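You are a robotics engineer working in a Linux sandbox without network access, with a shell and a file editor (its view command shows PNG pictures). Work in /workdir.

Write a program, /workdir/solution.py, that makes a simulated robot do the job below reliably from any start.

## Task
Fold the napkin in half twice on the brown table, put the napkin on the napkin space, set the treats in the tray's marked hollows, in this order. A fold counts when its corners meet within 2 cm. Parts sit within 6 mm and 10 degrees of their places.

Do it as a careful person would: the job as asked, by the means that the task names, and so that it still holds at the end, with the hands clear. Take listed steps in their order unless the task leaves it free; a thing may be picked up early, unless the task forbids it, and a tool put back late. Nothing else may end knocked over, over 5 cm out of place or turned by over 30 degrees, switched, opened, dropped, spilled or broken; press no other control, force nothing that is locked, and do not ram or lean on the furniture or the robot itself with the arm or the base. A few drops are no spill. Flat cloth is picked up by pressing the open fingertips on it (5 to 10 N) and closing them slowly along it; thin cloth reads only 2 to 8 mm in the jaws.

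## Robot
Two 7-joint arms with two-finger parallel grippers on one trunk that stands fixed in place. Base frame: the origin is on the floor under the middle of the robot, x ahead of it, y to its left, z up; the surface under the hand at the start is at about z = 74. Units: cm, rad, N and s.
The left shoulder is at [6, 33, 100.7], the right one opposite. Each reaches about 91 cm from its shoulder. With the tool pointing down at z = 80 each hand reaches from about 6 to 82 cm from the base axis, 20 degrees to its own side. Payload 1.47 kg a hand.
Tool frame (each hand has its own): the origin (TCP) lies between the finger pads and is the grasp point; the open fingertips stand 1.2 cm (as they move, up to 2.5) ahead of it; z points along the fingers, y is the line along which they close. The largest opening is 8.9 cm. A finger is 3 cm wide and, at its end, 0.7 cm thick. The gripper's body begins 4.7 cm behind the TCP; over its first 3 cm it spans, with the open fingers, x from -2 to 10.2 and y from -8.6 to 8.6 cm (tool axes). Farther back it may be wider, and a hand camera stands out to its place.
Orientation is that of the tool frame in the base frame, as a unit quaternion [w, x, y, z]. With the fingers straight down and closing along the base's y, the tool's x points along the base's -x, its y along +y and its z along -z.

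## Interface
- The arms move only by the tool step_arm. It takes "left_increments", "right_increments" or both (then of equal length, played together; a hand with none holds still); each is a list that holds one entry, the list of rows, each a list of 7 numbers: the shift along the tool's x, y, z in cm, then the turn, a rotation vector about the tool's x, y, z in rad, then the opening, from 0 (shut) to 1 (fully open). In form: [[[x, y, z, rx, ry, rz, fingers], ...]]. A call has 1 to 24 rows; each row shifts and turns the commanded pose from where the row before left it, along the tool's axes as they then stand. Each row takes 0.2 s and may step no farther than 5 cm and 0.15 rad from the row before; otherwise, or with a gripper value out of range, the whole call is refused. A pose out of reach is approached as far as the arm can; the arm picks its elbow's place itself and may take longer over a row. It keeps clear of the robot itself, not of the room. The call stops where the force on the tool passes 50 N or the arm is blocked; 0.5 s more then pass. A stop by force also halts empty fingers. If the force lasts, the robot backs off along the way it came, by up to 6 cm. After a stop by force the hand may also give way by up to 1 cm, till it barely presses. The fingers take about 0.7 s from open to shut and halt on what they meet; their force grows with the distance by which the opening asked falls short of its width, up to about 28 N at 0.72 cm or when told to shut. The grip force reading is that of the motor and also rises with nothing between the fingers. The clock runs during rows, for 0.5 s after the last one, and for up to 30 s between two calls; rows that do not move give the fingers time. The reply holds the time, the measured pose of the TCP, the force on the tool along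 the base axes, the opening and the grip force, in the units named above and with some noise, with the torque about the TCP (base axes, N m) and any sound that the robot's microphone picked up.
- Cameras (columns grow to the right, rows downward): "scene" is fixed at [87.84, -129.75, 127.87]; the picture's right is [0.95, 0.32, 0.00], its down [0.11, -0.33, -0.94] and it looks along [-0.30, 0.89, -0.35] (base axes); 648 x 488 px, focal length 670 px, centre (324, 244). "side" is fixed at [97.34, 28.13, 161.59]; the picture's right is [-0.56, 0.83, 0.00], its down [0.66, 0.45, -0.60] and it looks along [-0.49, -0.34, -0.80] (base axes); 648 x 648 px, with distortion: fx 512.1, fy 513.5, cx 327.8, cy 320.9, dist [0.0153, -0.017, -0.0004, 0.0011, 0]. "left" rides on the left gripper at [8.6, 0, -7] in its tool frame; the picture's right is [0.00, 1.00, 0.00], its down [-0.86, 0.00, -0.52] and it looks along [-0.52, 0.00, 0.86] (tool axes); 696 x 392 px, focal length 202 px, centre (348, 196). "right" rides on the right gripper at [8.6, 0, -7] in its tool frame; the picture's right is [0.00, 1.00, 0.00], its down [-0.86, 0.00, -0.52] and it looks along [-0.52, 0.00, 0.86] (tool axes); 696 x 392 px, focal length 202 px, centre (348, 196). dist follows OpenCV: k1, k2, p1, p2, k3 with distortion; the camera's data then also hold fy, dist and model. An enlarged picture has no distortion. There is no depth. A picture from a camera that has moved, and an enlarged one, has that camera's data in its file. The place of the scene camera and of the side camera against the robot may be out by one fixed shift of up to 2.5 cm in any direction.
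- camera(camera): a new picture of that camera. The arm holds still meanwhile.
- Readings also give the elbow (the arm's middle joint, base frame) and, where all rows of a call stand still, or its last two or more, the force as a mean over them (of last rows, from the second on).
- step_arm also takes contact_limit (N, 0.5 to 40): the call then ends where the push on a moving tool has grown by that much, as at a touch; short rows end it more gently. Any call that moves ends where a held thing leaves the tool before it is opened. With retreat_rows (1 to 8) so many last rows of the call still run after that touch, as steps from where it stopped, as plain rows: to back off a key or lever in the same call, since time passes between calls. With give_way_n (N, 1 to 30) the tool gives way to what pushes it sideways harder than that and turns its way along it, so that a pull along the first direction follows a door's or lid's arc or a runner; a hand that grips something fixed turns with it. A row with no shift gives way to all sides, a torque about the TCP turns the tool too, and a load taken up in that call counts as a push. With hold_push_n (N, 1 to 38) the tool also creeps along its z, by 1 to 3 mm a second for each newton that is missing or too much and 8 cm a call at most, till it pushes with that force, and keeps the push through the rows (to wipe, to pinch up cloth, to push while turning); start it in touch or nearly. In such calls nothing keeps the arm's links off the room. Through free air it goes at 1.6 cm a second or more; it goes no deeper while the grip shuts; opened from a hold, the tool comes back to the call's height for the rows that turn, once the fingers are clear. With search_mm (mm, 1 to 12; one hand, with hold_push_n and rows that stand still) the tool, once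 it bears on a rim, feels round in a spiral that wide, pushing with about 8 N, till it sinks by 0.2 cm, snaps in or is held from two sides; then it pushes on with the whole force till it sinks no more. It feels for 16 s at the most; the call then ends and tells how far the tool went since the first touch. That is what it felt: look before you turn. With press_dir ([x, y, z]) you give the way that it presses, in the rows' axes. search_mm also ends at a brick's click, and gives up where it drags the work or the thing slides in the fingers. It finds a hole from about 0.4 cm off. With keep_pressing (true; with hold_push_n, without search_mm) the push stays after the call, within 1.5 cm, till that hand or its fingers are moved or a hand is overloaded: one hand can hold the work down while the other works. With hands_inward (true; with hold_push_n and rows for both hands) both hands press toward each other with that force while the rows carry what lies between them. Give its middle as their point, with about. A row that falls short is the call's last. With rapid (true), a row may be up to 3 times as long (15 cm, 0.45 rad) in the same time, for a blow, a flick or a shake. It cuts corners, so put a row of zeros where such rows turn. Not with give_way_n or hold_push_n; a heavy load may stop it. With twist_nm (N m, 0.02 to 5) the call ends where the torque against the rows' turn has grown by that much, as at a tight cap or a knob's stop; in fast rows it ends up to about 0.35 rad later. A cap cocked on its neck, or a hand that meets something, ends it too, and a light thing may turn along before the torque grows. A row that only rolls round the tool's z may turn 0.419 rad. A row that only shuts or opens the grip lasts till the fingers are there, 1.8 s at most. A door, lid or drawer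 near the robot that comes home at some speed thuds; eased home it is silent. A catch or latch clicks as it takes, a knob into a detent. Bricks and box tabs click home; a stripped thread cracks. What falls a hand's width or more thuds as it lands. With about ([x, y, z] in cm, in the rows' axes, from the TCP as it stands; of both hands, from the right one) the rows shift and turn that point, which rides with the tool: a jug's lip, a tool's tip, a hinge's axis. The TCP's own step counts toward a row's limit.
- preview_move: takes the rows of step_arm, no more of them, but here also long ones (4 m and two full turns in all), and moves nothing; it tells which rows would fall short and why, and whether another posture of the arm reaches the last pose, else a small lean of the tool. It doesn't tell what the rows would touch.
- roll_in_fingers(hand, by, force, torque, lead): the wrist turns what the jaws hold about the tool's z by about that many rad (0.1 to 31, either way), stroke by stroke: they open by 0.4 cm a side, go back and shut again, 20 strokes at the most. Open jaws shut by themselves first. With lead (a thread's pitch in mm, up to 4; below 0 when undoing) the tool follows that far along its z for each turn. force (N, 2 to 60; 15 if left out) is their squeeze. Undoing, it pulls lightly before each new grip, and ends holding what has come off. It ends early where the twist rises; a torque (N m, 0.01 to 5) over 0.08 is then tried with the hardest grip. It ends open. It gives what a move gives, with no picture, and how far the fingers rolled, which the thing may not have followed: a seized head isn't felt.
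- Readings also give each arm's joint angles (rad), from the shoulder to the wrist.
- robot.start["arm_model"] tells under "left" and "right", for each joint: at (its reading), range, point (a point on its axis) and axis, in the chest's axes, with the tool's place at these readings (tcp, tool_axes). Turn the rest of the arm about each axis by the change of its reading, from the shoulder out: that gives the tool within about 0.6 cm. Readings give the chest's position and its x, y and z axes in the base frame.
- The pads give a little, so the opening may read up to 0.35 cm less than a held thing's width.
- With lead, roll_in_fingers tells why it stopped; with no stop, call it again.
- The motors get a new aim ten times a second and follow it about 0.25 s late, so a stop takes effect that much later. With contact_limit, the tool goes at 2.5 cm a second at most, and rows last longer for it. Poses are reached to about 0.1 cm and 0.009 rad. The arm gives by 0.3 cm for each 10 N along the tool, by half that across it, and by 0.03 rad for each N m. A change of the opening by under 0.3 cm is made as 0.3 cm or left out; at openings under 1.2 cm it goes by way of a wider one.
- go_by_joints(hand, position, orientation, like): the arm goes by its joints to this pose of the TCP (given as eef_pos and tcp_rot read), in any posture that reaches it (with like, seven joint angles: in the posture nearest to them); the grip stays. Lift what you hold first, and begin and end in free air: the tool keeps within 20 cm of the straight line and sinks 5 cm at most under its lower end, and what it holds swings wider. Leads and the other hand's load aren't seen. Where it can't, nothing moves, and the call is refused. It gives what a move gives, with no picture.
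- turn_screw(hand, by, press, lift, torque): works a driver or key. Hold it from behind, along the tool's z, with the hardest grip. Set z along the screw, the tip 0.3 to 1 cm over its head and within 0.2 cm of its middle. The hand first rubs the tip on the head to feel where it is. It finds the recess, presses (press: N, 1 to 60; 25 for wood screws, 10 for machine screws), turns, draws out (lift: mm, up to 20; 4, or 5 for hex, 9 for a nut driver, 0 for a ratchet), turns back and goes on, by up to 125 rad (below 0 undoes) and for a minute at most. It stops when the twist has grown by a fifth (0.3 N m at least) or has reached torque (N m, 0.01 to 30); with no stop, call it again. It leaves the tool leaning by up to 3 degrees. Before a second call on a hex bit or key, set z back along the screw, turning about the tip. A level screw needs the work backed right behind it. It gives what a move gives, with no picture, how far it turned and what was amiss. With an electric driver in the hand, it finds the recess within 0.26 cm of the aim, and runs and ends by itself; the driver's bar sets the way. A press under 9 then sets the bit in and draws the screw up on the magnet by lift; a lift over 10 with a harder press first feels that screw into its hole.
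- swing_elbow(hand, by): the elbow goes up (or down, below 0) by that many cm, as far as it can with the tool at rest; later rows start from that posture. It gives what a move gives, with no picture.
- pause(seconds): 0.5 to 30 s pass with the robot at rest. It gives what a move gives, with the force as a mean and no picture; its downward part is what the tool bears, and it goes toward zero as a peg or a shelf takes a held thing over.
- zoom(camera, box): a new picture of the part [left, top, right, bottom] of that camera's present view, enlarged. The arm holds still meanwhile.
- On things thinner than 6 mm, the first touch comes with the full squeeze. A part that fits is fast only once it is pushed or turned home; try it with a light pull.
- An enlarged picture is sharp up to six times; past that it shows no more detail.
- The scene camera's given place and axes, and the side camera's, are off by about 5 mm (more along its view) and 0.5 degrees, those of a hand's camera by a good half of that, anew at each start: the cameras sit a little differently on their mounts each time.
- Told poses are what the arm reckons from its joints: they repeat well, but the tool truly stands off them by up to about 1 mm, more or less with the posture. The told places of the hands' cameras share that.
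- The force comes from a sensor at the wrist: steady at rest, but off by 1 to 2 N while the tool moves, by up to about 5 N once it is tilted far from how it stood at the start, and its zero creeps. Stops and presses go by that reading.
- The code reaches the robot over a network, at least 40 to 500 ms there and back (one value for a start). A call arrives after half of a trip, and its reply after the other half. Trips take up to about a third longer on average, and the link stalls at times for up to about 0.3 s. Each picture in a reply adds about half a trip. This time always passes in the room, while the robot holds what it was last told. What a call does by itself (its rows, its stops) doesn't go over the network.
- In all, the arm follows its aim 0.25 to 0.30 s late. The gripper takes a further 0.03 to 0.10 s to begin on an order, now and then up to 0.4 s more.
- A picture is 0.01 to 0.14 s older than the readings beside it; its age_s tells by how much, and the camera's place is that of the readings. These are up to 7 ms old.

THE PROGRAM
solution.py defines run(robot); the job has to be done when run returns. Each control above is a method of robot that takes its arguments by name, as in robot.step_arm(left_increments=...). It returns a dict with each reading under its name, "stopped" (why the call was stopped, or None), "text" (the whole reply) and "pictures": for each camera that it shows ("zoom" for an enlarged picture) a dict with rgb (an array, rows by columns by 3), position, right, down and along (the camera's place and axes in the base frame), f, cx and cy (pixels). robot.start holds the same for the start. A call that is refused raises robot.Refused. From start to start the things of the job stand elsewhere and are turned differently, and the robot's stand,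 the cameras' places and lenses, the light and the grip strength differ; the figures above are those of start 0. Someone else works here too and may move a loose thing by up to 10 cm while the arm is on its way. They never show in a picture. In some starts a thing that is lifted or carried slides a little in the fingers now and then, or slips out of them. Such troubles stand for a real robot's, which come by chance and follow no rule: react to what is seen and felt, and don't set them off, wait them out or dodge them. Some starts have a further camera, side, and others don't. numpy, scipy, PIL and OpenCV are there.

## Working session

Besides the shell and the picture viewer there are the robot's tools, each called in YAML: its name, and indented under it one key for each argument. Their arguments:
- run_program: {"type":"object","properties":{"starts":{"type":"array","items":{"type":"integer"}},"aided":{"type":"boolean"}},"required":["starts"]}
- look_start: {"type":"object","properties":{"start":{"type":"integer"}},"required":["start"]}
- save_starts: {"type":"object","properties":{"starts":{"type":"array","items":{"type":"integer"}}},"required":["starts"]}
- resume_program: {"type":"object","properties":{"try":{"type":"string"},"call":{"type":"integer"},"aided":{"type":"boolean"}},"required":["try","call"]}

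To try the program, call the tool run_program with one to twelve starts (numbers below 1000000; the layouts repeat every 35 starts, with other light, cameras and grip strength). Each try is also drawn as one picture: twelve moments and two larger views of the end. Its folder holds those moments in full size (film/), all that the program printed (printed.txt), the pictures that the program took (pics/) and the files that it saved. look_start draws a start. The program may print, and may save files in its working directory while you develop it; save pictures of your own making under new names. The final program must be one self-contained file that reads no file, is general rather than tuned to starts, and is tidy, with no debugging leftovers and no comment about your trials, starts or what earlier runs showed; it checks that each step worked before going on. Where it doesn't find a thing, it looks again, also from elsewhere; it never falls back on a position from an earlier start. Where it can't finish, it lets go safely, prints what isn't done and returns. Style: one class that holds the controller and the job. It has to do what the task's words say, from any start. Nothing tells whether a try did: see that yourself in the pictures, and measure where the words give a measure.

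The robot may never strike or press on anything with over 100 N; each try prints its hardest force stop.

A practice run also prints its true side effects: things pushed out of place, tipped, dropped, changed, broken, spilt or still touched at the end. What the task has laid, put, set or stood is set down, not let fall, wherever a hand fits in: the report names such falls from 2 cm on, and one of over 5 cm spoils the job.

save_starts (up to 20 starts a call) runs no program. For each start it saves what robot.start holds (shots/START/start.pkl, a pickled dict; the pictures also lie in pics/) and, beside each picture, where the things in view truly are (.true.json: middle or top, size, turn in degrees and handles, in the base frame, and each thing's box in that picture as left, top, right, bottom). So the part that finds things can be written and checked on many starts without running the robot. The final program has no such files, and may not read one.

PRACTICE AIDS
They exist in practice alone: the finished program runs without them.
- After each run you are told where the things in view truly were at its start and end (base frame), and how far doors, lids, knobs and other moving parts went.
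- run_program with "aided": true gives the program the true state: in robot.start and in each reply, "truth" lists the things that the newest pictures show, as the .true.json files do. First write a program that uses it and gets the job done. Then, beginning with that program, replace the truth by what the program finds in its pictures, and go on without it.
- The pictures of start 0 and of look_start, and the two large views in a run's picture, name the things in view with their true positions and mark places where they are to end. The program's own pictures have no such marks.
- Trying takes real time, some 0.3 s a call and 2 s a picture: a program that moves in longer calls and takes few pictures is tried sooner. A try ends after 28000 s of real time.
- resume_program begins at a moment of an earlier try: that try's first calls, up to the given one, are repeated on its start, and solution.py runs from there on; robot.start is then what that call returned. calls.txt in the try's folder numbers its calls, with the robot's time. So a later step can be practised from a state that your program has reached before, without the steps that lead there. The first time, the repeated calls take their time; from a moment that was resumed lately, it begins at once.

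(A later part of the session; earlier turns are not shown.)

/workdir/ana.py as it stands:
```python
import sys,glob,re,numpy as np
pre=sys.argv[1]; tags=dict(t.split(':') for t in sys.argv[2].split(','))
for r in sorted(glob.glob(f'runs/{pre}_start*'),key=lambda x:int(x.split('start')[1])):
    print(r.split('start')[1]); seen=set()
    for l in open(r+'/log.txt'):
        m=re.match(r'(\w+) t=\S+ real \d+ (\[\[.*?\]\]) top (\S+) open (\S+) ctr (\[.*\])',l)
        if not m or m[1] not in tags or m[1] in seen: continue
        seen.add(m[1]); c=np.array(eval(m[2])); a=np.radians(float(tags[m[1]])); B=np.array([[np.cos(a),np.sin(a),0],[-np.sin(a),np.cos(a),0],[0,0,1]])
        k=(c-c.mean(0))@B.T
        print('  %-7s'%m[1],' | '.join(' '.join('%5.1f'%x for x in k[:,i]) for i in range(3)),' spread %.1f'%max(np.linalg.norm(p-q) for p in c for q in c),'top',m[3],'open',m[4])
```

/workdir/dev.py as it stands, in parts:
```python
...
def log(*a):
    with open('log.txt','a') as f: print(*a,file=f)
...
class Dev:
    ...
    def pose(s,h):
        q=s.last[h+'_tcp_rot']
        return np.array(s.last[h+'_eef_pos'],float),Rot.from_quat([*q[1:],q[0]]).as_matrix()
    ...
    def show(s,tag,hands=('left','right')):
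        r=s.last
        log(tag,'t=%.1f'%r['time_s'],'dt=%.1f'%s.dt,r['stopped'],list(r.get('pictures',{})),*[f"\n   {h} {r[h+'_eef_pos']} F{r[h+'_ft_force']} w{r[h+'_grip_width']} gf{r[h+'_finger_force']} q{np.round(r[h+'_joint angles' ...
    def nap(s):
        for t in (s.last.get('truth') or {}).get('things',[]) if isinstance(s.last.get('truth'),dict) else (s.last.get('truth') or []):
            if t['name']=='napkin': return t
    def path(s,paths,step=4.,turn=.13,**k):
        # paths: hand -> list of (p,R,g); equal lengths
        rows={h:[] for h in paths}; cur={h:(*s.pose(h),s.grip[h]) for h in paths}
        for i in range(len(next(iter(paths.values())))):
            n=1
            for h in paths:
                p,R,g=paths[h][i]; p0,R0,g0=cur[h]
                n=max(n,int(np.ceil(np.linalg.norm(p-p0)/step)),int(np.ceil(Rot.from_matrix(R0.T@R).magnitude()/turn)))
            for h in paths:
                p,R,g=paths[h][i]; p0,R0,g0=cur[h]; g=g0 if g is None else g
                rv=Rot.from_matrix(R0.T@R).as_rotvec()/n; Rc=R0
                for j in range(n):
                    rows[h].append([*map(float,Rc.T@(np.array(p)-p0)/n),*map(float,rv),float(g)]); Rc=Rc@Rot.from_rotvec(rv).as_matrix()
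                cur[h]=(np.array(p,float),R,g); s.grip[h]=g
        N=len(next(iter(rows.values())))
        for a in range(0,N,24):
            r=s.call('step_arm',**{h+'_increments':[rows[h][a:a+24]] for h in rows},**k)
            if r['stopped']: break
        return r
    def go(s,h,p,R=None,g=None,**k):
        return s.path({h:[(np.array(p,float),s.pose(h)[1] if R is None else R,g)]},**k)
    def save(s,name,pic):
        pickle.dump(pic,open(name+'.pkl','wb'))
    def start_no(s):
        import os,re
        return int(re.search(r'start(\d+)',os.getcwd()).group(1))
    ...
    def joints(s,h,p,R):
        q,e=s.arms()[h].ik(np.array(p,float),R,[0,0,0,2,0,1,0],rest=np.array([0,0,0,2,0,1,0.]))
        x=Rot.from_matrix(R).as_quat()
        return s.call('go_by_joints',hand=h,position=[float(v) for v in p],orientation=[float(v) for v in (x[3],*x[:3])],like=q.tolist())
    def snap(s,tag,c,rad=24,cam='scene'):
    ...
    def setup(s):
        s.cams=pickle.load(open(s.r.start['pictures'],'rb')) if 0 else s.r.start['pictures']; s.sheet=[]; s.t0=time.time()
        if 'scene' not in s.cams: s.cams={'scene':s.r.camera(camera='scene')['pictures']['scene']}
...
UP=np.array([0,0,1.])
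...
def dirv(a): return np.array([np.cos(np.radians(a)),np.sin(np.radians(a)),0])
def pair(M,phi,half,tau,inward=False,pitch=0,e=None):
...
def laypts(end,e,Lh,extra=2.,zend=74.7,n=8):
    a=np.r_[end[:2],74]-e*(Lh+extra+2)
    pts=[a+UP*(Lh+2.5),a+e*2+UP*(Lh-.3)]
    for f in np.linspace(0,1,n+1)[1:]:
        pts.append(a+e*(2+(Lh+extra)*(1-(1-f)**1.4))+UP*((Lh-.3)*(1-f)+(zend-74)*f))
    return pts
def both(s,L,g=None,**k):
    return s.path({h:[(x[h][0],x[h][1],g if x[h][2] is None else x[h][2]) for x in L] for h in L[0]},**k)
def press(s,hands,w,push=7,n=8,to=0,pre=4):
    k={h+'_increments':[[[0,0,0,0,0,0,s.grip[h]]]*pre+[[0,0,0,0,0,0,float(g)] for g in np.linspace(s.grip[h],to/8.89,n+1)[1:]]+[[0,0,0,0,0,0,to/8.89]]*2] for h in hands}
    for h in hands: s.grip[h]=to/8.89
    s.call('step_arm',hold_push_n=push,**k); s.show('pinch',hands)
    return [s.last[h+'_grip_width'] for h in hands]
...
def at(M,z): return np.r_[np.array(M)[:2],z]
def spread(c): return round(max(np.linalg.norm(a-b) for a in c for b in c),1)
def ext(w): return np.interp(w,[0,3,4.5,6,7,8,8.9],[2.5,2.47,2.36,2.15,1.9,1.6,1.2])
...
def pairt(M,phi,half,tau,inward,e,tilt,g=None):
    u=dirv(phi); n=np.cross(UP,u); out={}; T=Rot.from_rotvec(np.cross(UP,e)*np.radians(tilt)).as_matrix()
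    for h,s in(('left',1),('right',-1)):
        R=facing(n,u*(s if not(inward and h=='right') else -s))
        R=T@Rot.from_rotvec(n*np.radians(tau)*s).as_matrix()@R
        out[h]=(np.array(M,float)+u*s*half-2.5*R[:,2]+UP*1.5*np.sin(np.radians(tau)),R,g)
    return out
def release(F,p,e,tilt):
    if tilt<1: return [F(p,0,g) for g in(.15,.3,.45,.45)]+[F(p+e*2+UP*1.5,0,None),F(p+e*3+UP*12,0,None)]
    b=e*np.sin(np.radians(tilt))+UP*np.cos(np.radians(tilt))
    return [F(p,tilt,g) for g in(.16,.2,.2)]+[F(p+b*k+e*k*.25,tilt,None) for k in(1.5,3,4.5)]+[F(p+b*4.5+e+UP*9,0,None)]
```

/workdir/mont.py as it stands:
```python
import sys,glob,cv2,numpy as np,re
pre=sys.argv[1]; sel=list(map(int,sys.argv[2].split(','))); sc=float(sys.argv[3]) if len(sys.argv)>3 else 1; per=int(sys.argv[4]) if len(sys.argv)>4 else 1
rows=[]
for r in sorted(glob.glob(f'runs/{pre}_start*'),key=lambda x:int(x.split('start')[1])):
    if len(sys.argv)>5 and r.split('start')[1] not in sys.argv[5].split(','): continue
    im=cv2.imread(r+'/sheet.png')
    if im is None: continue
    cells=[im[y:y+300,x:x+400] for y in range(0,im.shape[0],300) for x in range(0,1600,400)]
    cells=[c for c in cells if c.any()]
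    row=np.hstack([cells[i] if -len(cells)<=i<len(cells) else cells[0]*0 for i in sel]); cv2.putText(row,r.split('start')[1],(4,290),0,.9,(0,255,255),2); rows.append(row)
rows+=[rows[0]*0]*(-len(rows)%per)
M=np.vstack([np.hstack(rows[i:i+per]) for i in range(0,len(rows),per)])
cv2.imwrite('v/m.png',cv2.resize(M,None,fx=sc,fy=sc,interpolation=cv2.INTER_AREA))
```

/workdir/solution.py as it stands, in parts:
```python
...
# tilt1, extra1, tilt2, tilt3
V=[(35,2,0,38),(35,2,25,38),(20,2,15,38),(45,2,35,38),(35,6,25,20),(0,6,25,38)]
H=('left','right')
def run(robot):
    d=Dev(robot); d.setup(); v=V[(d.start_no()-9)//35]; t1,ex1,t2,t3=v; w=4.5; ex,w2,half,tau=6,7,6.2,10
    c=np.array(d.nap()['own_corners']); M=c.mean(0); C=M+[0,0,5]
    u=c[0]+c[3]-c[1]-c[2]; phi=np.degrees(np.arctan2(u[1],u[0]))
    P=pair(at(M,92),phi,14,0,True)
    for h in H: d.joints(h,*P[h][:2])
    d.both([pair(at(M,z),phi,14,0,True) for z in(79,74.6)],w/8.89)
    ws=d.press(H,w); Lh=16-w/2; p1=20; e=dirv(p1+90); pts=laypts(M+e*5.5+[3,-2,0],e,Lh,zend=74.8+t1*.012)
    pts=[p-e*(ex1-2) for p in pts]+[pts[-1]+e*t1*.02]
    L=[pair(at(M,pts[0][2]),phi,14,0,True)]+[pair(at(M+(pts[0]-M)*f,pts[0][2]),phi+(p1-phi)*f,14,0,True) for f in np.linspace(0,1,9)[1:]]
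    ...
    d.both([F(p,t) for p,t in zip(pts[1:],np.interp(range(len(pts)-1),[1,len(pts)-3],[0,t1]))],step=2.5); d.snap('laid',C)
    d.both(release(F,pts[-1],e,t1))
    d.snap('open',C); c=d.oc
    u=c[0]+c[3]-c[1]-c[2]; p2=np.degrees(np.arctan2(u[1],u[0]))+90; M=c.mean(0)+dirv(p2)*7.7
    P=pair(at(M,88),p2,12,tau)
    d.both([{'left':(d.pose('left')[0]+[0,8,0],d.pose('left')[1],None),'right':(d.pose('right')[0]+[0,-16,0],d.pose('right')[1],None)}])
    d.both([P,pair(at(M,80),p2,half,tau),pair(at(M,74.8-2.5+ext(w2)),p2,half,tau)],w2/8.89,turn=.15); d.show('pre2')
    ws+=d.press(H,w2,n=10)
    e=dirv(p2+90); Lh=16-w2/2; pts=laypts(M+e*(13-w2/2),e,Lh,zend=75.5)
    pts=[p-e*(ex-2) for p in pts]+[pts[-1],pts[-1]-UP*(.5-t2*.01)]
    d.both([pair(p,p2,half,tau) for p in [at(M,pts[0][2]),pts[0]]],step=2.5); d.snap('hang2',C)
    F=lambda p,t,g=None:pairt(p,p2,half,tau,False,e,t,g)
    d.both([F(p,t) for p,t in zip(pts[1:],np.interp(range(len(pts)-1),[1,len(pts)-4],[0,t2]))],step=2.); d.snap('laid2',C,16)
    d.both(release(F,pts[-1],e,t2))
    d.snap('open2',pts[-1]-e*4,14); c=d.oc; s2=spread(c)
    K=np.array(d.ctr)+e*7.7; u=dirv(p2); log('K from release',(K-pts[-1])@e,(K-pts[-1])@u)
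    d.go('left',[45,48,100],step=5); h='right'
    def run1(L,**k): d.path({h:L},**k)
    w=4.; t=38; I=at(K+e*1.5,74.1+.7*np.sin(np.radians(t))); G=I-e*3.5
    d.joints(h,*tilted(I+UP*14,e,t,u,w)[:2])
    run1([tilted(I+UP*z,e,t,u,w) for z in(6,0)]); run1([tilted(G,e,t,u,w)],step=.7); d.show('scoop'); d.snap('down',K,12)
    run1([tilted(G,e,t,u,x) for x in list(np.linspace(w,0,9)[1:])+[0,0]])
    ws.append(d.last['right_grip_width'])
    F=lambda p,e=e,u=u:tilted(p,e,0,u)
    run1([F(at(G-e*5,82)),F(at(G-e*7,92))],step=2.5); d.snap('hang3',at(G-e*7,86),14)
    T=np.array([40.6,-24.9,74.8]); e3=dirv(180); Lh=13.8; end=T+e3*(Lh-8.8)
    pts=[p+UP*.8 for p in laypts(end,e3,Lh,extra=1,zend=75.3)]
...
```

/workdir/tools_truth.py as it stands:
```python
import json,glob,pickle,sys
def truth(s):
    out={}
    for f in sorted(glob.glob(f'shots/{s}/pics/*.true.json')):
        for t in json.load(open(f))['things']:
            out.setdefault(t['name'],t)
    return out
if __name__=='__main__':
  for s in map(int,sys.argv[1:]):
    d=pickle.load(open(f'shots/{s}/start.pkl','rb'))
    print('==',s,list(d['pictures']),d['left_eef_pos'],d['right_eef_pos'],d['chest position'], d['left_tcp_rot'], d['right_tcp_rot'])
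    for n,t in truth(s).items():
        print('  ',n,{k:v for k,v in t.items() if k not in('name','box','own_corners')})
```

View /workdir/v/m.png

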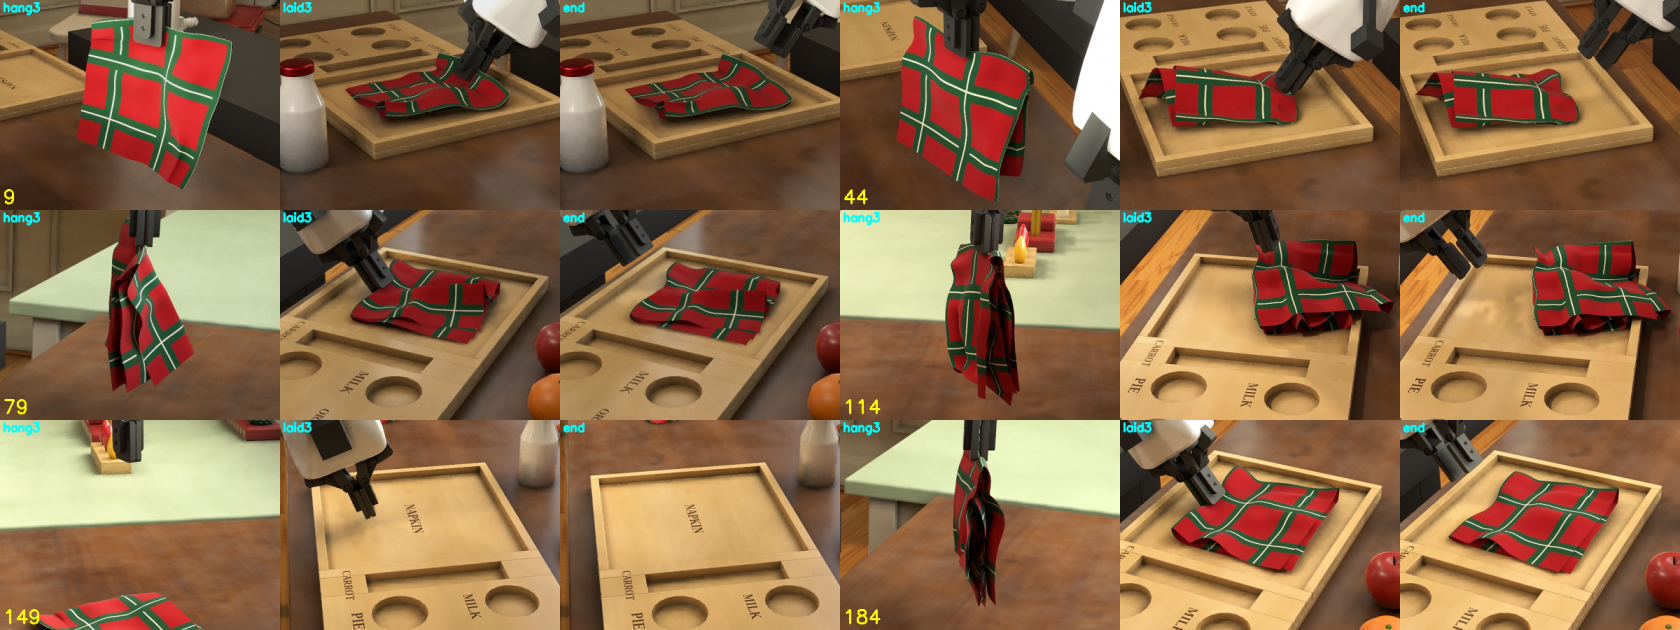

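```bash
cd /workdir
python - <<'EOF'
s=open('dev.py').read()
s=s.replace("            if r['stopped']: break\n        return r","            if r['stopped']: break\n        for h in paths:\n            err=np.linalg.norm(s.pose(h)[0]-cur[h][0]); ang=Rot.from_matrix(s.pose(h)[1].T@cur[h][1]).magnitude()\n            if err>.6 or ang>.05: log('SHORT',h,round(err,1),round(ang,2),N,r['text'][:260].replace('\\n',' | '))\n        return r")
open('dev.py','w').write(s)
s=open('solution.py').read()
s=s.replace("V=[(35,2,0,38),(35,2,25,38),(20,2,15,38),(45,2,35,38),(35,6,25,20),(0,6,25,38)]","V=[(0,3,4,7,45),(0,6,4,7,38),(0,0,4,7,45),(20,0,4,7,50),(0,3,2,6.5,45),(12,3,4,7,48)]")
s=s.replace("t1,ex1,t2,t3=v; w=4.5; ex,w2,half,tau=6,7,6.2,10","t2,push,dr,w2,ts=v; w=4.5; t1,ex1,t3,ex,half,tau=30,2,30,3,6.2,10")
s=s.replace("pts=laypts(M+e*(13-w2/2),e,Lh,zend=75.5)","pts=laypts(M+e*(13-w2/2-dr),e,Lh,zend=75.3)")
s=s.replace("pts[-1]-UP*(.5-t2*.01)]","at(pts[-1],74.35+t2*.012)+e*.5]")
s=s.replace("""step=2.); d.snap('laid2',C,16)
""","""step=2.); d.snap('pre',C,16)
    L=[F(pts[-1]+e*dr*f,t2) for f in np.linspace(0,1,9)]; pts.append(pts[-1]+e*dr)
    d.both(L,**(dict(hold_push_n=push) if push else {})); d.show('dragged'); d.snap('laid2',C,16)
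""")
s=s.replace("t=38; I=","t=ts; I=").replace("G=I-e*3.5","G=I-e*3.7")
s=s.replace("K=np.array(d.ctr)+e*7.7;","K=np.array(d.ctr)+e*7.5;")
open('solution.py','w').write(s)
EOF
```

```text
(no output)
```

run_program:
  starts: [9,44,79,114,149,184]
  aided: true

```text
start 9: the program ran to its end; ended at 88 s after 35 calls; force stops 0; side effects: none; picture: runs/016_start9/film.png
truly, at the start (base frame, cm): napkin middle [44.9, 19.4, 74.2], its own corners [[28.7, 34.8, 74.0], [29.0, 3.7, 74.0], [60.9, 3.6, 74.1], [60.6, 35.5, 74.0]], 100% lying open; brown table top [61.0, -5.0, 74.0], turned -90.0 degrees; napkin space top [40.6, -24.9, 74.8], turned -90.0 degrees; wooden treat tray middle [40.6, -34.0, 74.9], turned -90.0 degrees; small milk bottle middle [58.3, -16.3, 79.2], turned -78.0 degrees; mince pie middle [67.8, -21.0, 75.4], turned -178.0 degrees; small orange middle [61.1, -39.9, 76.2], turned 114.0 degrees; small apple middle [58.9, -31.1, 76.4], turned -89.0 degrees; carrot middle [68.6, -6.7, 75.1], turned 22.0 degrees
truly, at the end (base frame, cm): napkin middle [41.0, -25.1, 75.3], its own corners [[47.8, -33.5, 74.8], [47.9, -31.8, 74.8], [46.0, -33.7, 74.8], [48.0, -32.9, 75.0]], 23% lying open; brown table top [61.0, -5.0, 74.0], turned -90.0 degrees; napkin space top [40.6, -24.9, 74.8], turned -90.0 degrees; wooden treat tray middle [40.6, -34.0, 74.9], turned -90.0 degrees; small milk bottle middle [58.3, -16.3, 79.2], turned -78.0 degrees; mince pie middle [67.8, -21.0, 75.4], turned -178.0 degrees; small orange middle [61.1, -39.9, 76.2], turned 114.0 degrees; small apple middle [58.9, -31.1, 76.4], turned -89.0 degrees; carrot middle [68.6, -6.7, 75.1], turned 22.0 degrees
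(0, 3, 4, 7, 45) [0.14, 0.14, 0.22, 0.22, 0.22] fold2 2.2 end 2.7 real 556

start 44: the program ran to its end; ended at 92 s after 35 calls; force stops 0; side effects: none; picture: runs/016_start44/film.png
truly, at the start (base frame, cm): napkin middle [44.9, 19.4, 74.2], its own corners [[28.7, 34.8, 74.0], [29.0, 3.7, 74.0], [60.9, 3.6, 74.1], [60.6, 35.5, 74.0]], 100% lying open; brown table top [61.0, -5.0, 74.0], turned -90.0 degrees; napkin space top [40.6, -24.9, 74.8], turned -90.0 degrees; wooden treat tray middle [40.6, -34.0, 74.9], turned -90.0 degrees; small milk bottle middle [58.3, -16.3, 79.2], turned -78.0 degrees; mince pie middle [67.8, -21.0, 75.4], turned -178.0 degrees; small orange middle [61.1, -39.9, 76.2], turned 114.0 degrees; small apple middle [58.9, -31.1, 76.4], turned -89.0 degrees; carrot middle [68.6, -6.7, 75.1], turned 22.0 degrees
truly, at the end (base frame, cm): napkin middle [40.2, -25.0, 75.3], its own corners [[48.0, -32.2, 74.8], [45.8, -32.7, 74.9], [47.1, -32.5, 74.8], [47.3, -32.1, 75.0]], 21% lying open; brown table top [61.0, -5.0, 74.0], turned -90.0 degrees; napkin space top [40.6, -24.9, 74.8], turned -90.0 degrees; wooden treat tray middle [40.6, -34.0, 74.9], turned -90.0 degrees; small milk bottle middle [58.3, -16.3, 79.2], turned -78.0 degrees; mince pie middle [67.8, -21.0, 75.4], turned -178.0 degrees; small orange middle [61.1, -39.9, 76.2], turned 114.0 degrees; small apple middle [58.9, -31.1, 76.4], turned -89.0 degrees; carrot middle [68.6, -6.7, 75.1], turned 22.0 degrees
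(0, 6, 4, 7, 38) [0.16, 0.16, 0.24, 0.2, 0.2] fold2 2.4 end 2.3 real 582

start 79: the program ran to its end; ended at 87 s after 35 calls; force stops 0; side effects: none; picture: runs/016_start79/film.png
truly, at the start (base frame, cm): napkin middle [44.9, 19.4, 74.2], its own corners [[28.6, 34.8, 74.0], [29.0, 3.7, 74.0], [60.9, 3.6, 74.1], [60.6, 35.6, 74.0]], 100% lying open; brown table top [61.0, -5.0, 74.0], turned -90.0 degrees; napkin space top [40.6, -24.9, 74.8], turned -90.0 degrees; wooden treat tray middle [40.7, -34.0, 74.9], turned -90.0 degrees; small milk bottle middle [58.3, -16.3, 79.2], turned -78.0 degrees; mince pie middle [67.8, -21.0, 75.4], turned -178.0 degrees; small orange middle [61.1, -39.9, 76.2], turned 114.0 degrees; small apple middle [58.9, -31.1, 76.4], turned -89.0 degrees; carrot middle [68.6, -6.7, 75.1], turned 22.0 degrees
truly, at the end (base frame, cm): napkin middle [40.7, -24.9, 75.4], its own corners [[48.4, -32.7, 74.8], [47.2, -31.3, 75.1], [46.4, -33.2, 74.8], [47.8, -32.4, 75.5]], 23% lying open; brown table top [61.0, -5.0, 74.0], turned -90.0 degrees; napkin space top [40.6, -24.9, 74.8], turned -90.0 degrees; wooden treat tray middle [40.7, -34.0, 74.9], turned -90.0 degrees; small milk bottle middle [58.3, -16.3, 79.2], turned -78.0 degrees; mince pie middle [67.8, -21.0, 75.4], turned -178.0 degrees; small orange middle [61.1, -39.9, 76.2], turned 114.0 degrees; small apple middle [58.9, -31.1, 76.4], turned -89.0 degrees; carrot middle [68.6, -6.7, 75.1], turned 22.0 degrees
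(0, 0, 4, 7, 45) [0.15, 0.15, 0.2, 0.2, 0.25] fold2 1.8 end 2.1 real 524

start 114: the program ran to its end; ended at 88 s after 35 calls; force stops 0; side effects: none; picture: runs/016_start114/film.png
truly, at the start (base frame, cm): napkin middle [44.9, 19.4, 74.2], its own corners [[28.7, 34.8, 74.0], [29.0, 3.7, 74.0], [60.9, 3.6, 74.1], [60.6, 35.5, 74.0]], 100% lying open; brown table top [61.0, -5.0, 74.0], turned -90.0 degrees; napkin space top [40.6, -24.9, 74.8], turned -90.0 degrees; wooden treat tray middle [40.6, -34.0, 74.9], turned -90.0 degrees; small milk bottle middle [58.3, -16.3, 79.2], turned -78.0 degrees; mince pie middle [67.8, -21.0, 75.4], turned -178.0 degrees; small orange middle [61.1, -39.9, 76.2], turned 114.0 degrees; small apple middle [58.9, -31.1, 76.4], turned -89.0 degrees; carrot middle [68.6, -6.7, 75.1], turned 22.0 degrees
truly, at the end (base frame, cm): napkin middle [40.0, -24.6, 75.5], its own corners [[48.6, -31.6, 74.8], [45.9, -30.9, 74.9], [45.9, -31.9, 74.8], [47.5, -31.8, 75.0]], 22% lying open; brown table top [61.0, -5.0, 74.0], turned -90.0 degrees; napkin space top [40.6, -24.9, 74.8], turned -90.0 degrees; wooden treat tray middle [40.6, -34.0, 74.9], turned -90.0 degrees; small milk bottle middle [58.3, -16.3, 79.2], turned -78.0 degrees; mince pie middle [67.8, -21.0, 75.4], turned -178.0 degrees; small orange middle [61.1, -39.9, 76.2], turned 114.0 degrees; small apple middle [58.9, -31.1, 76.4], turned -89.0 degrees; carrot middle [68.6, -6.7, 75.1], turned 22.0 degrees
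(20, 0, 4, 7, 50) [0.16, 0.16, 0.2, 0.2, 0.2] fold2 2.6 end 2.8 real 549

start 149: the program ran to its end; ended at 83 s after 35 calls; force stops 0; side effects: none; picture: runs/016_start149/film.png
truly, at the start (base frame, cm): napkin middle [44.9, 19.4, 74.2], its own corners [[28.7, 34.8, 74.0], [29.0, 3.7, 74.0], [60.9, 3.6, 74.1], [60.6, 35.5, 74.0]], 100% lying open; brown table top [61.0, -5.0, 74.0], turned -90.0 degrees; napkin space top [40.6, -24.9, 74.8], turned -90.0 degrees; wooden treat tray middle [40.6, -34.0, 74.9], turned -90.0 degrees; small milk bottle middle [58.3, -16.3, 79.2], turned -78.0 degrees; mince pie middle [67.8, -21.0, 75.4], turned -178.0 degrees; small orange middle [61.1, -39.9, 76.2], turned 114.0 degrees; small apple middle [58.9, -31.1, 76.4], turned -89.0 degrees; carrot middle [68.6, -6.7, 75.1], turned 22.0 degrees
truly, at the end (base frame, cm): napkin middle [40.1, -25.0, 75.5], its own corners [[48.4, -32.3, 74.8], [47.2, -30.8, 74.8], [47.1, -31.6, 74.8], [48.0, -31.3, 75.3]], 23% lying open; brown table top [61.0, -5.0, 74.0], turned -90.0 degrees; napkin space top [40.6, -24.9, 74.8], turned -90.0 degrees; wooden treat tray middle [40.6, -34.0, 74.9], turned -90.0 degrees; small milk bottle middle [58.3, -16.3, 79.2], turned -78.0 degrees; mince pie middle [67.8, -21.0, 75.4], turned -178.0 degrees; small orange middle [61.1, -39.9, 76.2], turned 114.0 degrees; small apple middle [58.9, -31.1, 76.4], turned -89.0 degrees; carrot middle [68.6, -6.7, 75.1], turned 22.0 degrees
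(0, 3, 2, 6.5, 45) [0.16, 0.16, 0.23, 0.21, 0.21] fold2 1.9 end 1.9 real 568

start 184: the program ran to its end; ended at 82 s after 35 calls; force stops 0; side effects: none; picture: runs/016_start184/film.png
truly, at the start (base frame, cm): napkin middle [44.9, 19.4, 74.2], its own corners [[28.7, 34.8, 74.0], [29.0, 3.7, 74.0], [60.9, 3.6, 74.1], [60.6, 35.5, 74.0]], 100% lying open; brown table top [61.0, -5.0, 74.0], turned -90.0 degrees; napkin space top [40.6, -24.9, 74.8], turned -90.0 degrees; wooden treat tray middle [40.6, -34.0, 74.9], turned -90.0 degrees; small milk bottle middle [58.3, -16.3, 79.2], turned -78.0 degrees; mince pie middle [67.8, -21.0, 75.4], turned -178.0 degrees; small orange middle [61.1, -39.9, 76.2], turned 114.0 degrees; small apple middle [58.9, -31.1, 76.4], turned -89.0 degrees; carrot middle [68.6, -6.7, 75.1], turned 22.0 degrees
truly, at the end (base frame, cm): napkin middle [42.8, 15.3, 74.6], its own corners [[52.3, 10.8, 74.0], [51.7, 11.5, 74.1], [52.1, 11.4, 74.0], [52.2, 11.7, 74.1]], 22% lying open; brown table top [61.0, -5.0, 74.0], turned -90.0 degrees; napkin space top [40.6, -24.9, 74.8], turned -90.0 degrees; wooden treat tray middle [40.6, -34.0, 74.9], turned -90.0 degrees; small milk bottle middle [58.3, -16.3, 79.2], turned -78.0 degrees; mince pie middle [67.8, -21.0, 75.4], turned -178.0 degrees; small orange middle [61.1, -39.9, 76.2], turned 114.0 degrees; small apple middle [58.9, -31.1, 76.4], turned -89.0 degrees; carrot middle [68.6, -6.7, 75.1], turned 22.0 degrees
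(12, 3, 4, 7, 48) [0.15, 0.15, 0.23, 0.23, 0.0] fold2 1.1 end 0.9 real 479
```

```bash
cd /workdir; python ana.py 016 open:110,pre:200,laid2:200,open2:200,end:180; grep -E "STOPPED|SHORT" runs/016*/log.txt | cut -c1-200; python mont.py 016 6,7,8,11 0.7
```

```text
9
  open      0.2  -0.0  -0.1  -0.0 | -16.2  15.7  16.1 -15.6 |  -0.0  -0.0   0.0   0.0  spread 32.2 top 75.5 open 0.49
  pre      -0.5  -0.2   1.0  -0.2 |   0.2  -0.9   0.6   0.2 |  -0.1  -0.1  -0.1   0.2  spread 1.9 top 77.2 open 0.21
  laid2    -0.6  -0.2   1.0  -0.2 |   0.2  -0.9   0.6   0.1 |   0.0  -0.1  -0.1   0.2  spread 1.9 top 76.9 open 0.21
  open2    -0.8  -0.1   1.2  -0.4 |   0.1  -0.9   0.8   0.0 |  -0.0  -0.0  -0.0   0.2  spread 2.2 top 76.8 open 0.23
  end      -0.4  -0.5   1.4  -0.6 |   0.5  -1.2   0.7  -0.1 |  -0.0  -0.0  -0.0   0.2  spread 2.7 top 77.3 open 0.23
44
  open      0.3  -0.2  -0.4   0.2 | -16.1  15.7  16.0 -15.6 |  -0.0  -0.0   0.0   0.0  spread 32.2 top 75.3 open 0.5
  pre      -1.0   1.4   0.0  -0.4 |  -0.2   0.3   0.1  -0.2 |  -0.2  -0.1  -0.2   0.3  spread 2.5 top 77.7 open 0.2
  laid2    -1.1   1.4   0.1  -0.4 |  -0.2   0.3   0.1  -0.2 |  -0.1   0.0  -0.1   0.1  spread 2.6 top 77.3 open 0.2
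  open2    -1.1   1.3   0.1  -0.3 |  -0.2   0.2   0.0   0.0 |  -0.0   0.0  -0.0   0.0  spread 2.4 top 76.5 open 0.22
  end      -1.0   1.2  -0.1  -0.2 |  -0.2   0.3   0.1  -0.3 |  -0.1   0.0  -0.1   0.1  spread 2.3 top 77.7 open 0.21
79
  open      0.2  -0.1  -0.3   0.2 | -16.3  15.6  15.9 -15.2 |  -0.0  -0.2  -0.1   0.4  spread 32.2 top 76.1 open 0.49
  pre      -0.8   0.2   0.8  -0.2 |   0.1  -0.8   0.8  -0.0 |   0.0   0.0  -0.1   0.1  spread 1.8 top 76.6 open 0.21
  laid2    -0.9   0.2   0.9  -0.2 |   0.0  -0.7   0.8  -0.0 |   0.0   0.0  -0.1   0.1  spread 1.9 top 76.7 open 0.22
  open2    -0.9   0.2   0.8  -0.2 |   0.1  -0.7   0.8  -0.1 |   0.0   0.0  -0.1   0.1  spread 1.8 top 76.1 open 0.23
  end      -0.9   0.3   1.1  -0.3 |   0.3  -1.1   0.8  -0.0 |  -0.2   0.0  -0.2   0.5  spread 2.1 top 77.0 open 0.23
114
  open      0.1  -0.3   0.0   0.2 | -16.1  15.7  16.0 -15.5 |  -0.3  -0.3   0.8  -0.0  spread 32.1 top 76.0 open 0.49
  pre      -1.6   0.9   0.6   0.0 |   0.3  -0.7  -0.2   0.6 |  -0.0   0.0  -0.0   0.0  spread 2.7 top 76.9 open 0.22
  laid2    -1.5   0.8   0.6   0.1 |   0.3  -0.8  -0.2   0.7 |  -0.1   0.0  -0.1   0.1  spread 2.6 top 76.9 open 0.22
  open2    -1.5   0.9   0.7  -0.0 |   0.3  -0.8  -0.2   0.6 |  -0.1   0.0  -0.1   0.2  spread 2.6 top 76.2 open 0.23
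  end      -1.6   1.1   1.1  -0.5 |   0.1  -0.7   0.3   0.2 |  -0.1   0.0  -0.1   0.1  spread 2.8 top 77.2 open 0.22
149
  open      0.0  -0.0  -0.1   0.1 | -16.0  15.7  16.0 -15.7 |  -0.0  -0.0   0.0   0.0  spread 32.1 top 75.2 open 0.5
  pre      -0.8   0.8   0.5  -0.4 |   0.5  -0.1  -0.1  -0.2 |  -0.2  -0.0  -0.2   0.5  spread 1.7 top 77.7 open 0.2
  laid2    -1.0   0.8   0.5  -0.3 |   0.4  -0.1  -0.1  -0.1 |  -0.2   0.0  -0.2   0.3  spread 1.8 top 77.3 open 0.2
  open2    -1.1   0.7   0.8  -0.4 |   0.3  -0.1  -0.0  -0.2 |  -0.2  -0.1  -0.2   0.3  spread 1.9 top 76.8 open 0.23
  end      -0.6   0.4   0.5  -0.4 |   0.8  -0.7   0.0  -0.2 |  -0.1  -0.1  -0.1   0.3  spread 1.9 top 77.7 open 0.23
184
  open      0.0   0.1  -0.1  -0.1 | -16.1  15.6  16.1 -15.5 |  -0.0  -0.0   0.1  -0.0  spread 32.2 top 75.5 open 0.5
  pre       0.1   0.1   0.1  -0.4 |   0.6  -0.3   0.1  -0.4 |  -0.0   0.0  -0.0   0.0  spread 1.2 top 77.5 open 0.19
  laid2    -0.0   0.3   0.2  -0.4 |   0.6  -0.3   0.2  -0.5 |  -0.1   0.0  -0.1   0.1  spread 1.2 top 77.1 open 0.19
  open2     0.0   0.2  -0.1  -0.2 |   0.6  -0.3   0.0  -0.4 |  -0.0   0.0  -0.0   0.0  spread 1.1 top 76.8 open 0.22
  end      -0.2   0.4  -0.0  -0.1 |   0.6  -0.1  -0.0  -0.3 |  -0.0   0.0  -0.0   0.0  spread 0.9 top 76.6 open 0.22
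runs/016_start114/log.txt:SHORT right 1.9 0.01 12 time_s: 49.9 | left_eef_pos: [56.72, 28.09, 91.47] | left_tcp_rot: [0.073, 0.569, 0.818, -0.049] | left_ft_force: [0.2, -1.0, 0.0] | left_torque: [0.0
runs/016_start114/log.txt:SHORT right 10.1 0.52 11 time_s: 87.6 | left_eef_pos: [45.07, 47.99, 99.91] | left_tcp_rot: [0.071, 0.566, 0.82, -0.049] | left_ft_force: [-0.2, -0.3, 0.1] | left_torque: [0.
runs/016_start149/log.txt:SHORT right 0.8 0.02 11 time_s: 46.2 | left_eef_pos: [54.95, 27.45, 91.47] | left_tcp_rot: [0.069, 0.571, 0.816, -0.052] | left_ft_force: [0.3, -1.0, -0.2] | left_torque: [0.
runs/016_start184/log.txt:SHORT right 1.8 0.01 11 time_s: 42.2 | left_eef_pos: [56.62, 28.04, 91.28] | left_tcp_rot: [0.071, 0.569, 0.817, -0.052] | left_ft_force: [0.4, -1.2, -0.7] | left_torque: [-0
runs/016_start184/log.txt:SHORT right 0.6 0.01 9 time_s: 50.2 | left_eef_pos: [35.96, 20.25, 76.78] | left_tcp_rot: [0.133, 0.579, 0.804, 0.038] | left_ft_force: [2.7, 1.8, 5.4] | left_torque: [0.03, 
runs/016_start184/log.txt:SHORT right 10.1 0.52 11 time_s: 81.5 | left_eef_pos: [45.18, 47.89, 99.91] | left_tcp_rot: [0.07, 0.571, 0.816, -0.052] | left_ft_force: [-0.3, 0.0, 0.1] | left_torque: [-0.
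runs/016_start44/log.txt:SHORT left 0.6 0.01 12 time_s: 50.8 | left_eef_pos: [56.53, 28.35, 91.08] | left_tcp_rot: [0.07, 0.564, 0.821, -0.054] | left_ft_force: [0.0, -2.5, 0.5] | left_torque: [-0.07,
runs/016_start44/log.txt:SHORT right 2.0 0.01 12 time_s: 50.8 | left_eef_pos: [56.53, 28.35, 91.08] | left_tcp_rot: [0.07, 0.564, 0.821, -0.054] | left_ft_force: [0.0, -2.5, 0.5] | left_torque: [-0.07
runs/016_start79/log.txt:SHORT right 1.7 0.01 12 time_s: 50.3 | left_eef_pos: [56.36, 28.3, 91.49] | left_tcp_rot: [0.075, 0.566, 0.819, -0.051] | left_ft_force: [0.4, -0.9, 0.0] | left_torque: [-0.04
runs/016_start9/log.txt:SHORT left 0.6 0.01 23 time_s: 25.7 | left_eef_pos: [65.18, 10.83, 92.12] | left_tcp_rot: [0.002, 0.984, 0.176, -0.004] | left_ft_force: [0.1, 0.2, 0.1] | left_torque: [-0.02, 
runs/016_start9/log.txt:SHORT right 1.9 0.01 12 time_s: 50.2 | left_eef_pos: [56.75, 28.07, 91.44] | left_tcp_rot: [0.071, 0.571, 0.817, -0.049] | left_ft_force: [-0.4, -1.1, -0.3] | left_torque: [-0.
```

View /workdir/v/m.png

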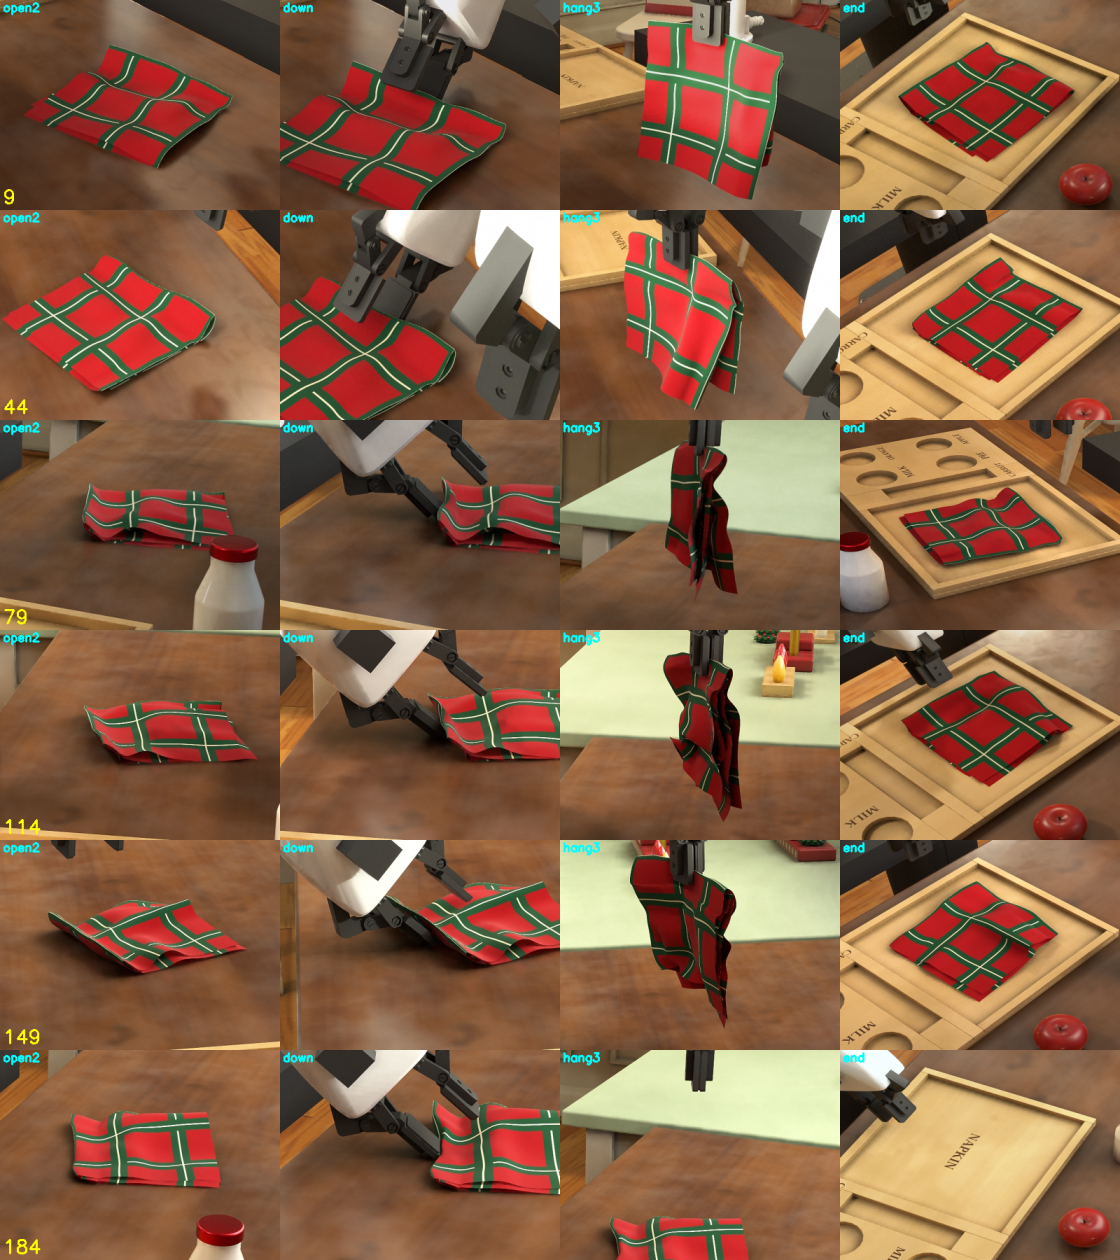

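```bash
cd /workdir
python - <<'EOF'
from tools_truth import truth
print([(s,truth(s)['napkin space']['top'][:2],truth(s)['napkin space']['yaw']) for s in range(20)])
EOF
cat >> dev.py <<'EOF'
def scoop2(p,phi,half,tau,e,tilt,w):
    # p: inner face edge of the lower fingertips
    out={}
    for h,(q,R,g) in pairt(p,phi,half,tau,False,e,tilt).items():
        y=R[:,1]*np.sign(R[:,1]@e); out[h]=(q+R[:,2]*(2.5-ext(w))-y*w/2,R,w/8.89)
    return out
EOF
cat > solution.py <<'EOF'
import sys; sys.path.insert(0,'/workdir')
from dev import *
# shift, t2, w2
V=[(.5,0,7),(.8,0,7),(.3,20,7),(.5,20,7),(.3,30,7),(.3,20,6.4)]
H=('left','right')
def run(robot):
    d=Dev(robot); d.setup(); v=V[(d.start_no()-9)//35]; sh,t2,w2=v; w=4.5; t1,t3,ex,half,tau,ts=30,30,5,6.2,10,42
    c=np.array(d.nap()['own_corners']); M=c.mean(0); C=M+[0,0,5]
    u=c[0]+c[3]-c[1]-c[2]; phi=np.degrees(np.arctan2(u[1],u[0]))
    P=pair(at(M,92),phi,14,0,True)
    for h in H: d.joints(h,*P[h][:2])
    d.both([pair(at(M,z),phi,14,0,True) for z in(79,74.6)],w/8.89)
    ws=d.press(H,w); Lh=16-w/2; p1=20; e=dirv(p1+90); pts=laypts(M+e*5.5+[1,-4,0],e,Lh,zend=74.8+t1*.012)
    pts=pts+[pts[-1]+e*t1*.02]
    L=[pair(at(M,pts[0][2]),phi,14,0,True)]+[pair(at(M+(pts[0]-M)*f,pts[0][2]),phi+(p1-phi)*f,14,0,True) for f in np.linspace(0,1,9)[1:]]
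    d.both(L,step=2.5)
    F=lambda p,t,g=None:pairt(p,p1,14,0,True,e,t,g)
    d.both([F(p,t) for p,t in zip(pts[1:],np.interp(range(len(pts)-1),[1,len(pts)-3],[0,t1]))],step=2.5)
    d.both(release(F,pts[-1],e,t1))
    d.snap('open',C); c=d.oc
    u=c[0]+c[3]-c[1]-c[2]; p2=np.degrees(np.arctan2(u[1],u[0]))+90; M=c.mean(0)+dirv(p2)*7.7+dirv(p2-90)*sh
    P=pair(at(M,88),p2,12,tau)
    d.both([{'left':(d.pose('left')[0]+[0,8,0],d.pose('left')[1],None),'right':(d.pose('right')[0]+[0,-16,0],d.pose('right')[1],None)}])
    d.both([P,pair(at(M,80),p2,half,tau),pair(at(M,74.8-2.5+ext(w2)),p2,half,tau)],w2/8.89,turn=.15); d.show('pre2')
    ws+=d.press(H,w2,n=10)
    e=dirv(p2+90); Lh=16-w2/2; pts=laypts(M+e*(15-w2/2),e,Lh,zend=75.5)
    pts=[p-e*(ex-2) for p in pts]+[pts[-1],pts[-1]-UP*(.5-t2*.01)]
    d.both([pair(p,p2,half,tau) for p in [at(M,pts[0][2]),pts[0]]],step=2.5); d.snap('hang2',C)
    F=lambda p,t,g=None:pairt(p,p2,half,tau,False,e,t,g)
    d.both([F(p,t) for p,t in zip(pts[1:],np.interp(range(len(pts)-1),[1,len(pts)-4],[0,t2]))],step=2.)
    L=release(F,pts[-1],e,t2); d.both(L[:-1]+[F(pts[-1]+e*5+UP*7,25)])
    d.snap('open2',pts[-1]-e*4,14); c=d.oc; s2=spread(c)
    w=4.; G=at(pts[-1]+e*.6,74.1+.7*np.sin(np.radians(ts))); S=lambda p,w=w:scoop2(p,p2,half,tau,e,ts,w)
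    d.both([S(G+e*4.5+UP*z) for z in(4,0)]); d.both([S(G)],step=.7); d.show('scoop'); d.snap('down',G,12)
    d.both([S(G,x) for x in list(np.linspace(w,0,9)[1:])+[0,0]])
    ws+=[d.last[h+'_grip_width'] for h in H]
    d.both([F(at(G-e*4,82),25),F(at(G-e*7,92),10)],step=2.5); d.snap('hang3',at(G-e*7,86),14)
    T=np.array([40.6,-24.9,74.8]); e3=dirv(180); Lh=13.5; end=T+e3*(Lh-8.3)
    pts=[p+UP*.8 for p in laypts(end,e3,Lh,extra=1,zend=75.3)]
    tl=[10,10]+list(np.linspace(10,t3,len(pts)-1)[1:])
    G=lambda p,t,g=None:pairt(p,90,half,tau,False,e3,t,g)
    d.both([G(at(pts[0],93),10)],step=3.5); d.both([G(p,t) for p,t in zip(pts,tl)],step=2.); d.snap('laid3',T,16)
    d.both(release(G,pts[-1],e3,t3)[:-1]+[G(pts[-1]+e3*4+UP*12,25)])
    d.snap('end',T,16); d.snap('end',T,16,'side'); c=d.oc
    print(v,ws,'fold2',s2,'end',spread(c),'real %.0f'%(time.time()-d.t0))
EOF
```

```text
[(0, [47.1, -22.0], -94.0), (1, [48.7, -19.2], -96.0), (2, [41.0, -12.1], -93.0), (3, [42.1, -15.2], -92.0), (4, [41.6, -18.1], -90.0), (5, [52.2, -12.9], -90.0), (6, [43.3, -34.4], 94.0), (7, [44.4, -21.4], -87.0), (8, [41.5, -7.9], -89.0), (9, [40.6, -24.9], -90.0), (10, [50.8, -20.9], -99.0), (11, [45.8, -17.7], -88.0), (12, [44.3, 1.4], -89.0), (13, [40.8, -21.6], -90.0), (14, [43.9, -17.7], -93.0), (15, [36.0, -37.2], -83.0), (16, [44.3, -13.7], -96.0), (17, [44.2, -21.9], -89.0), (18, [37.4, -9.1], -85.0), (19, [44.4, -23.8], -89.0)]
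```

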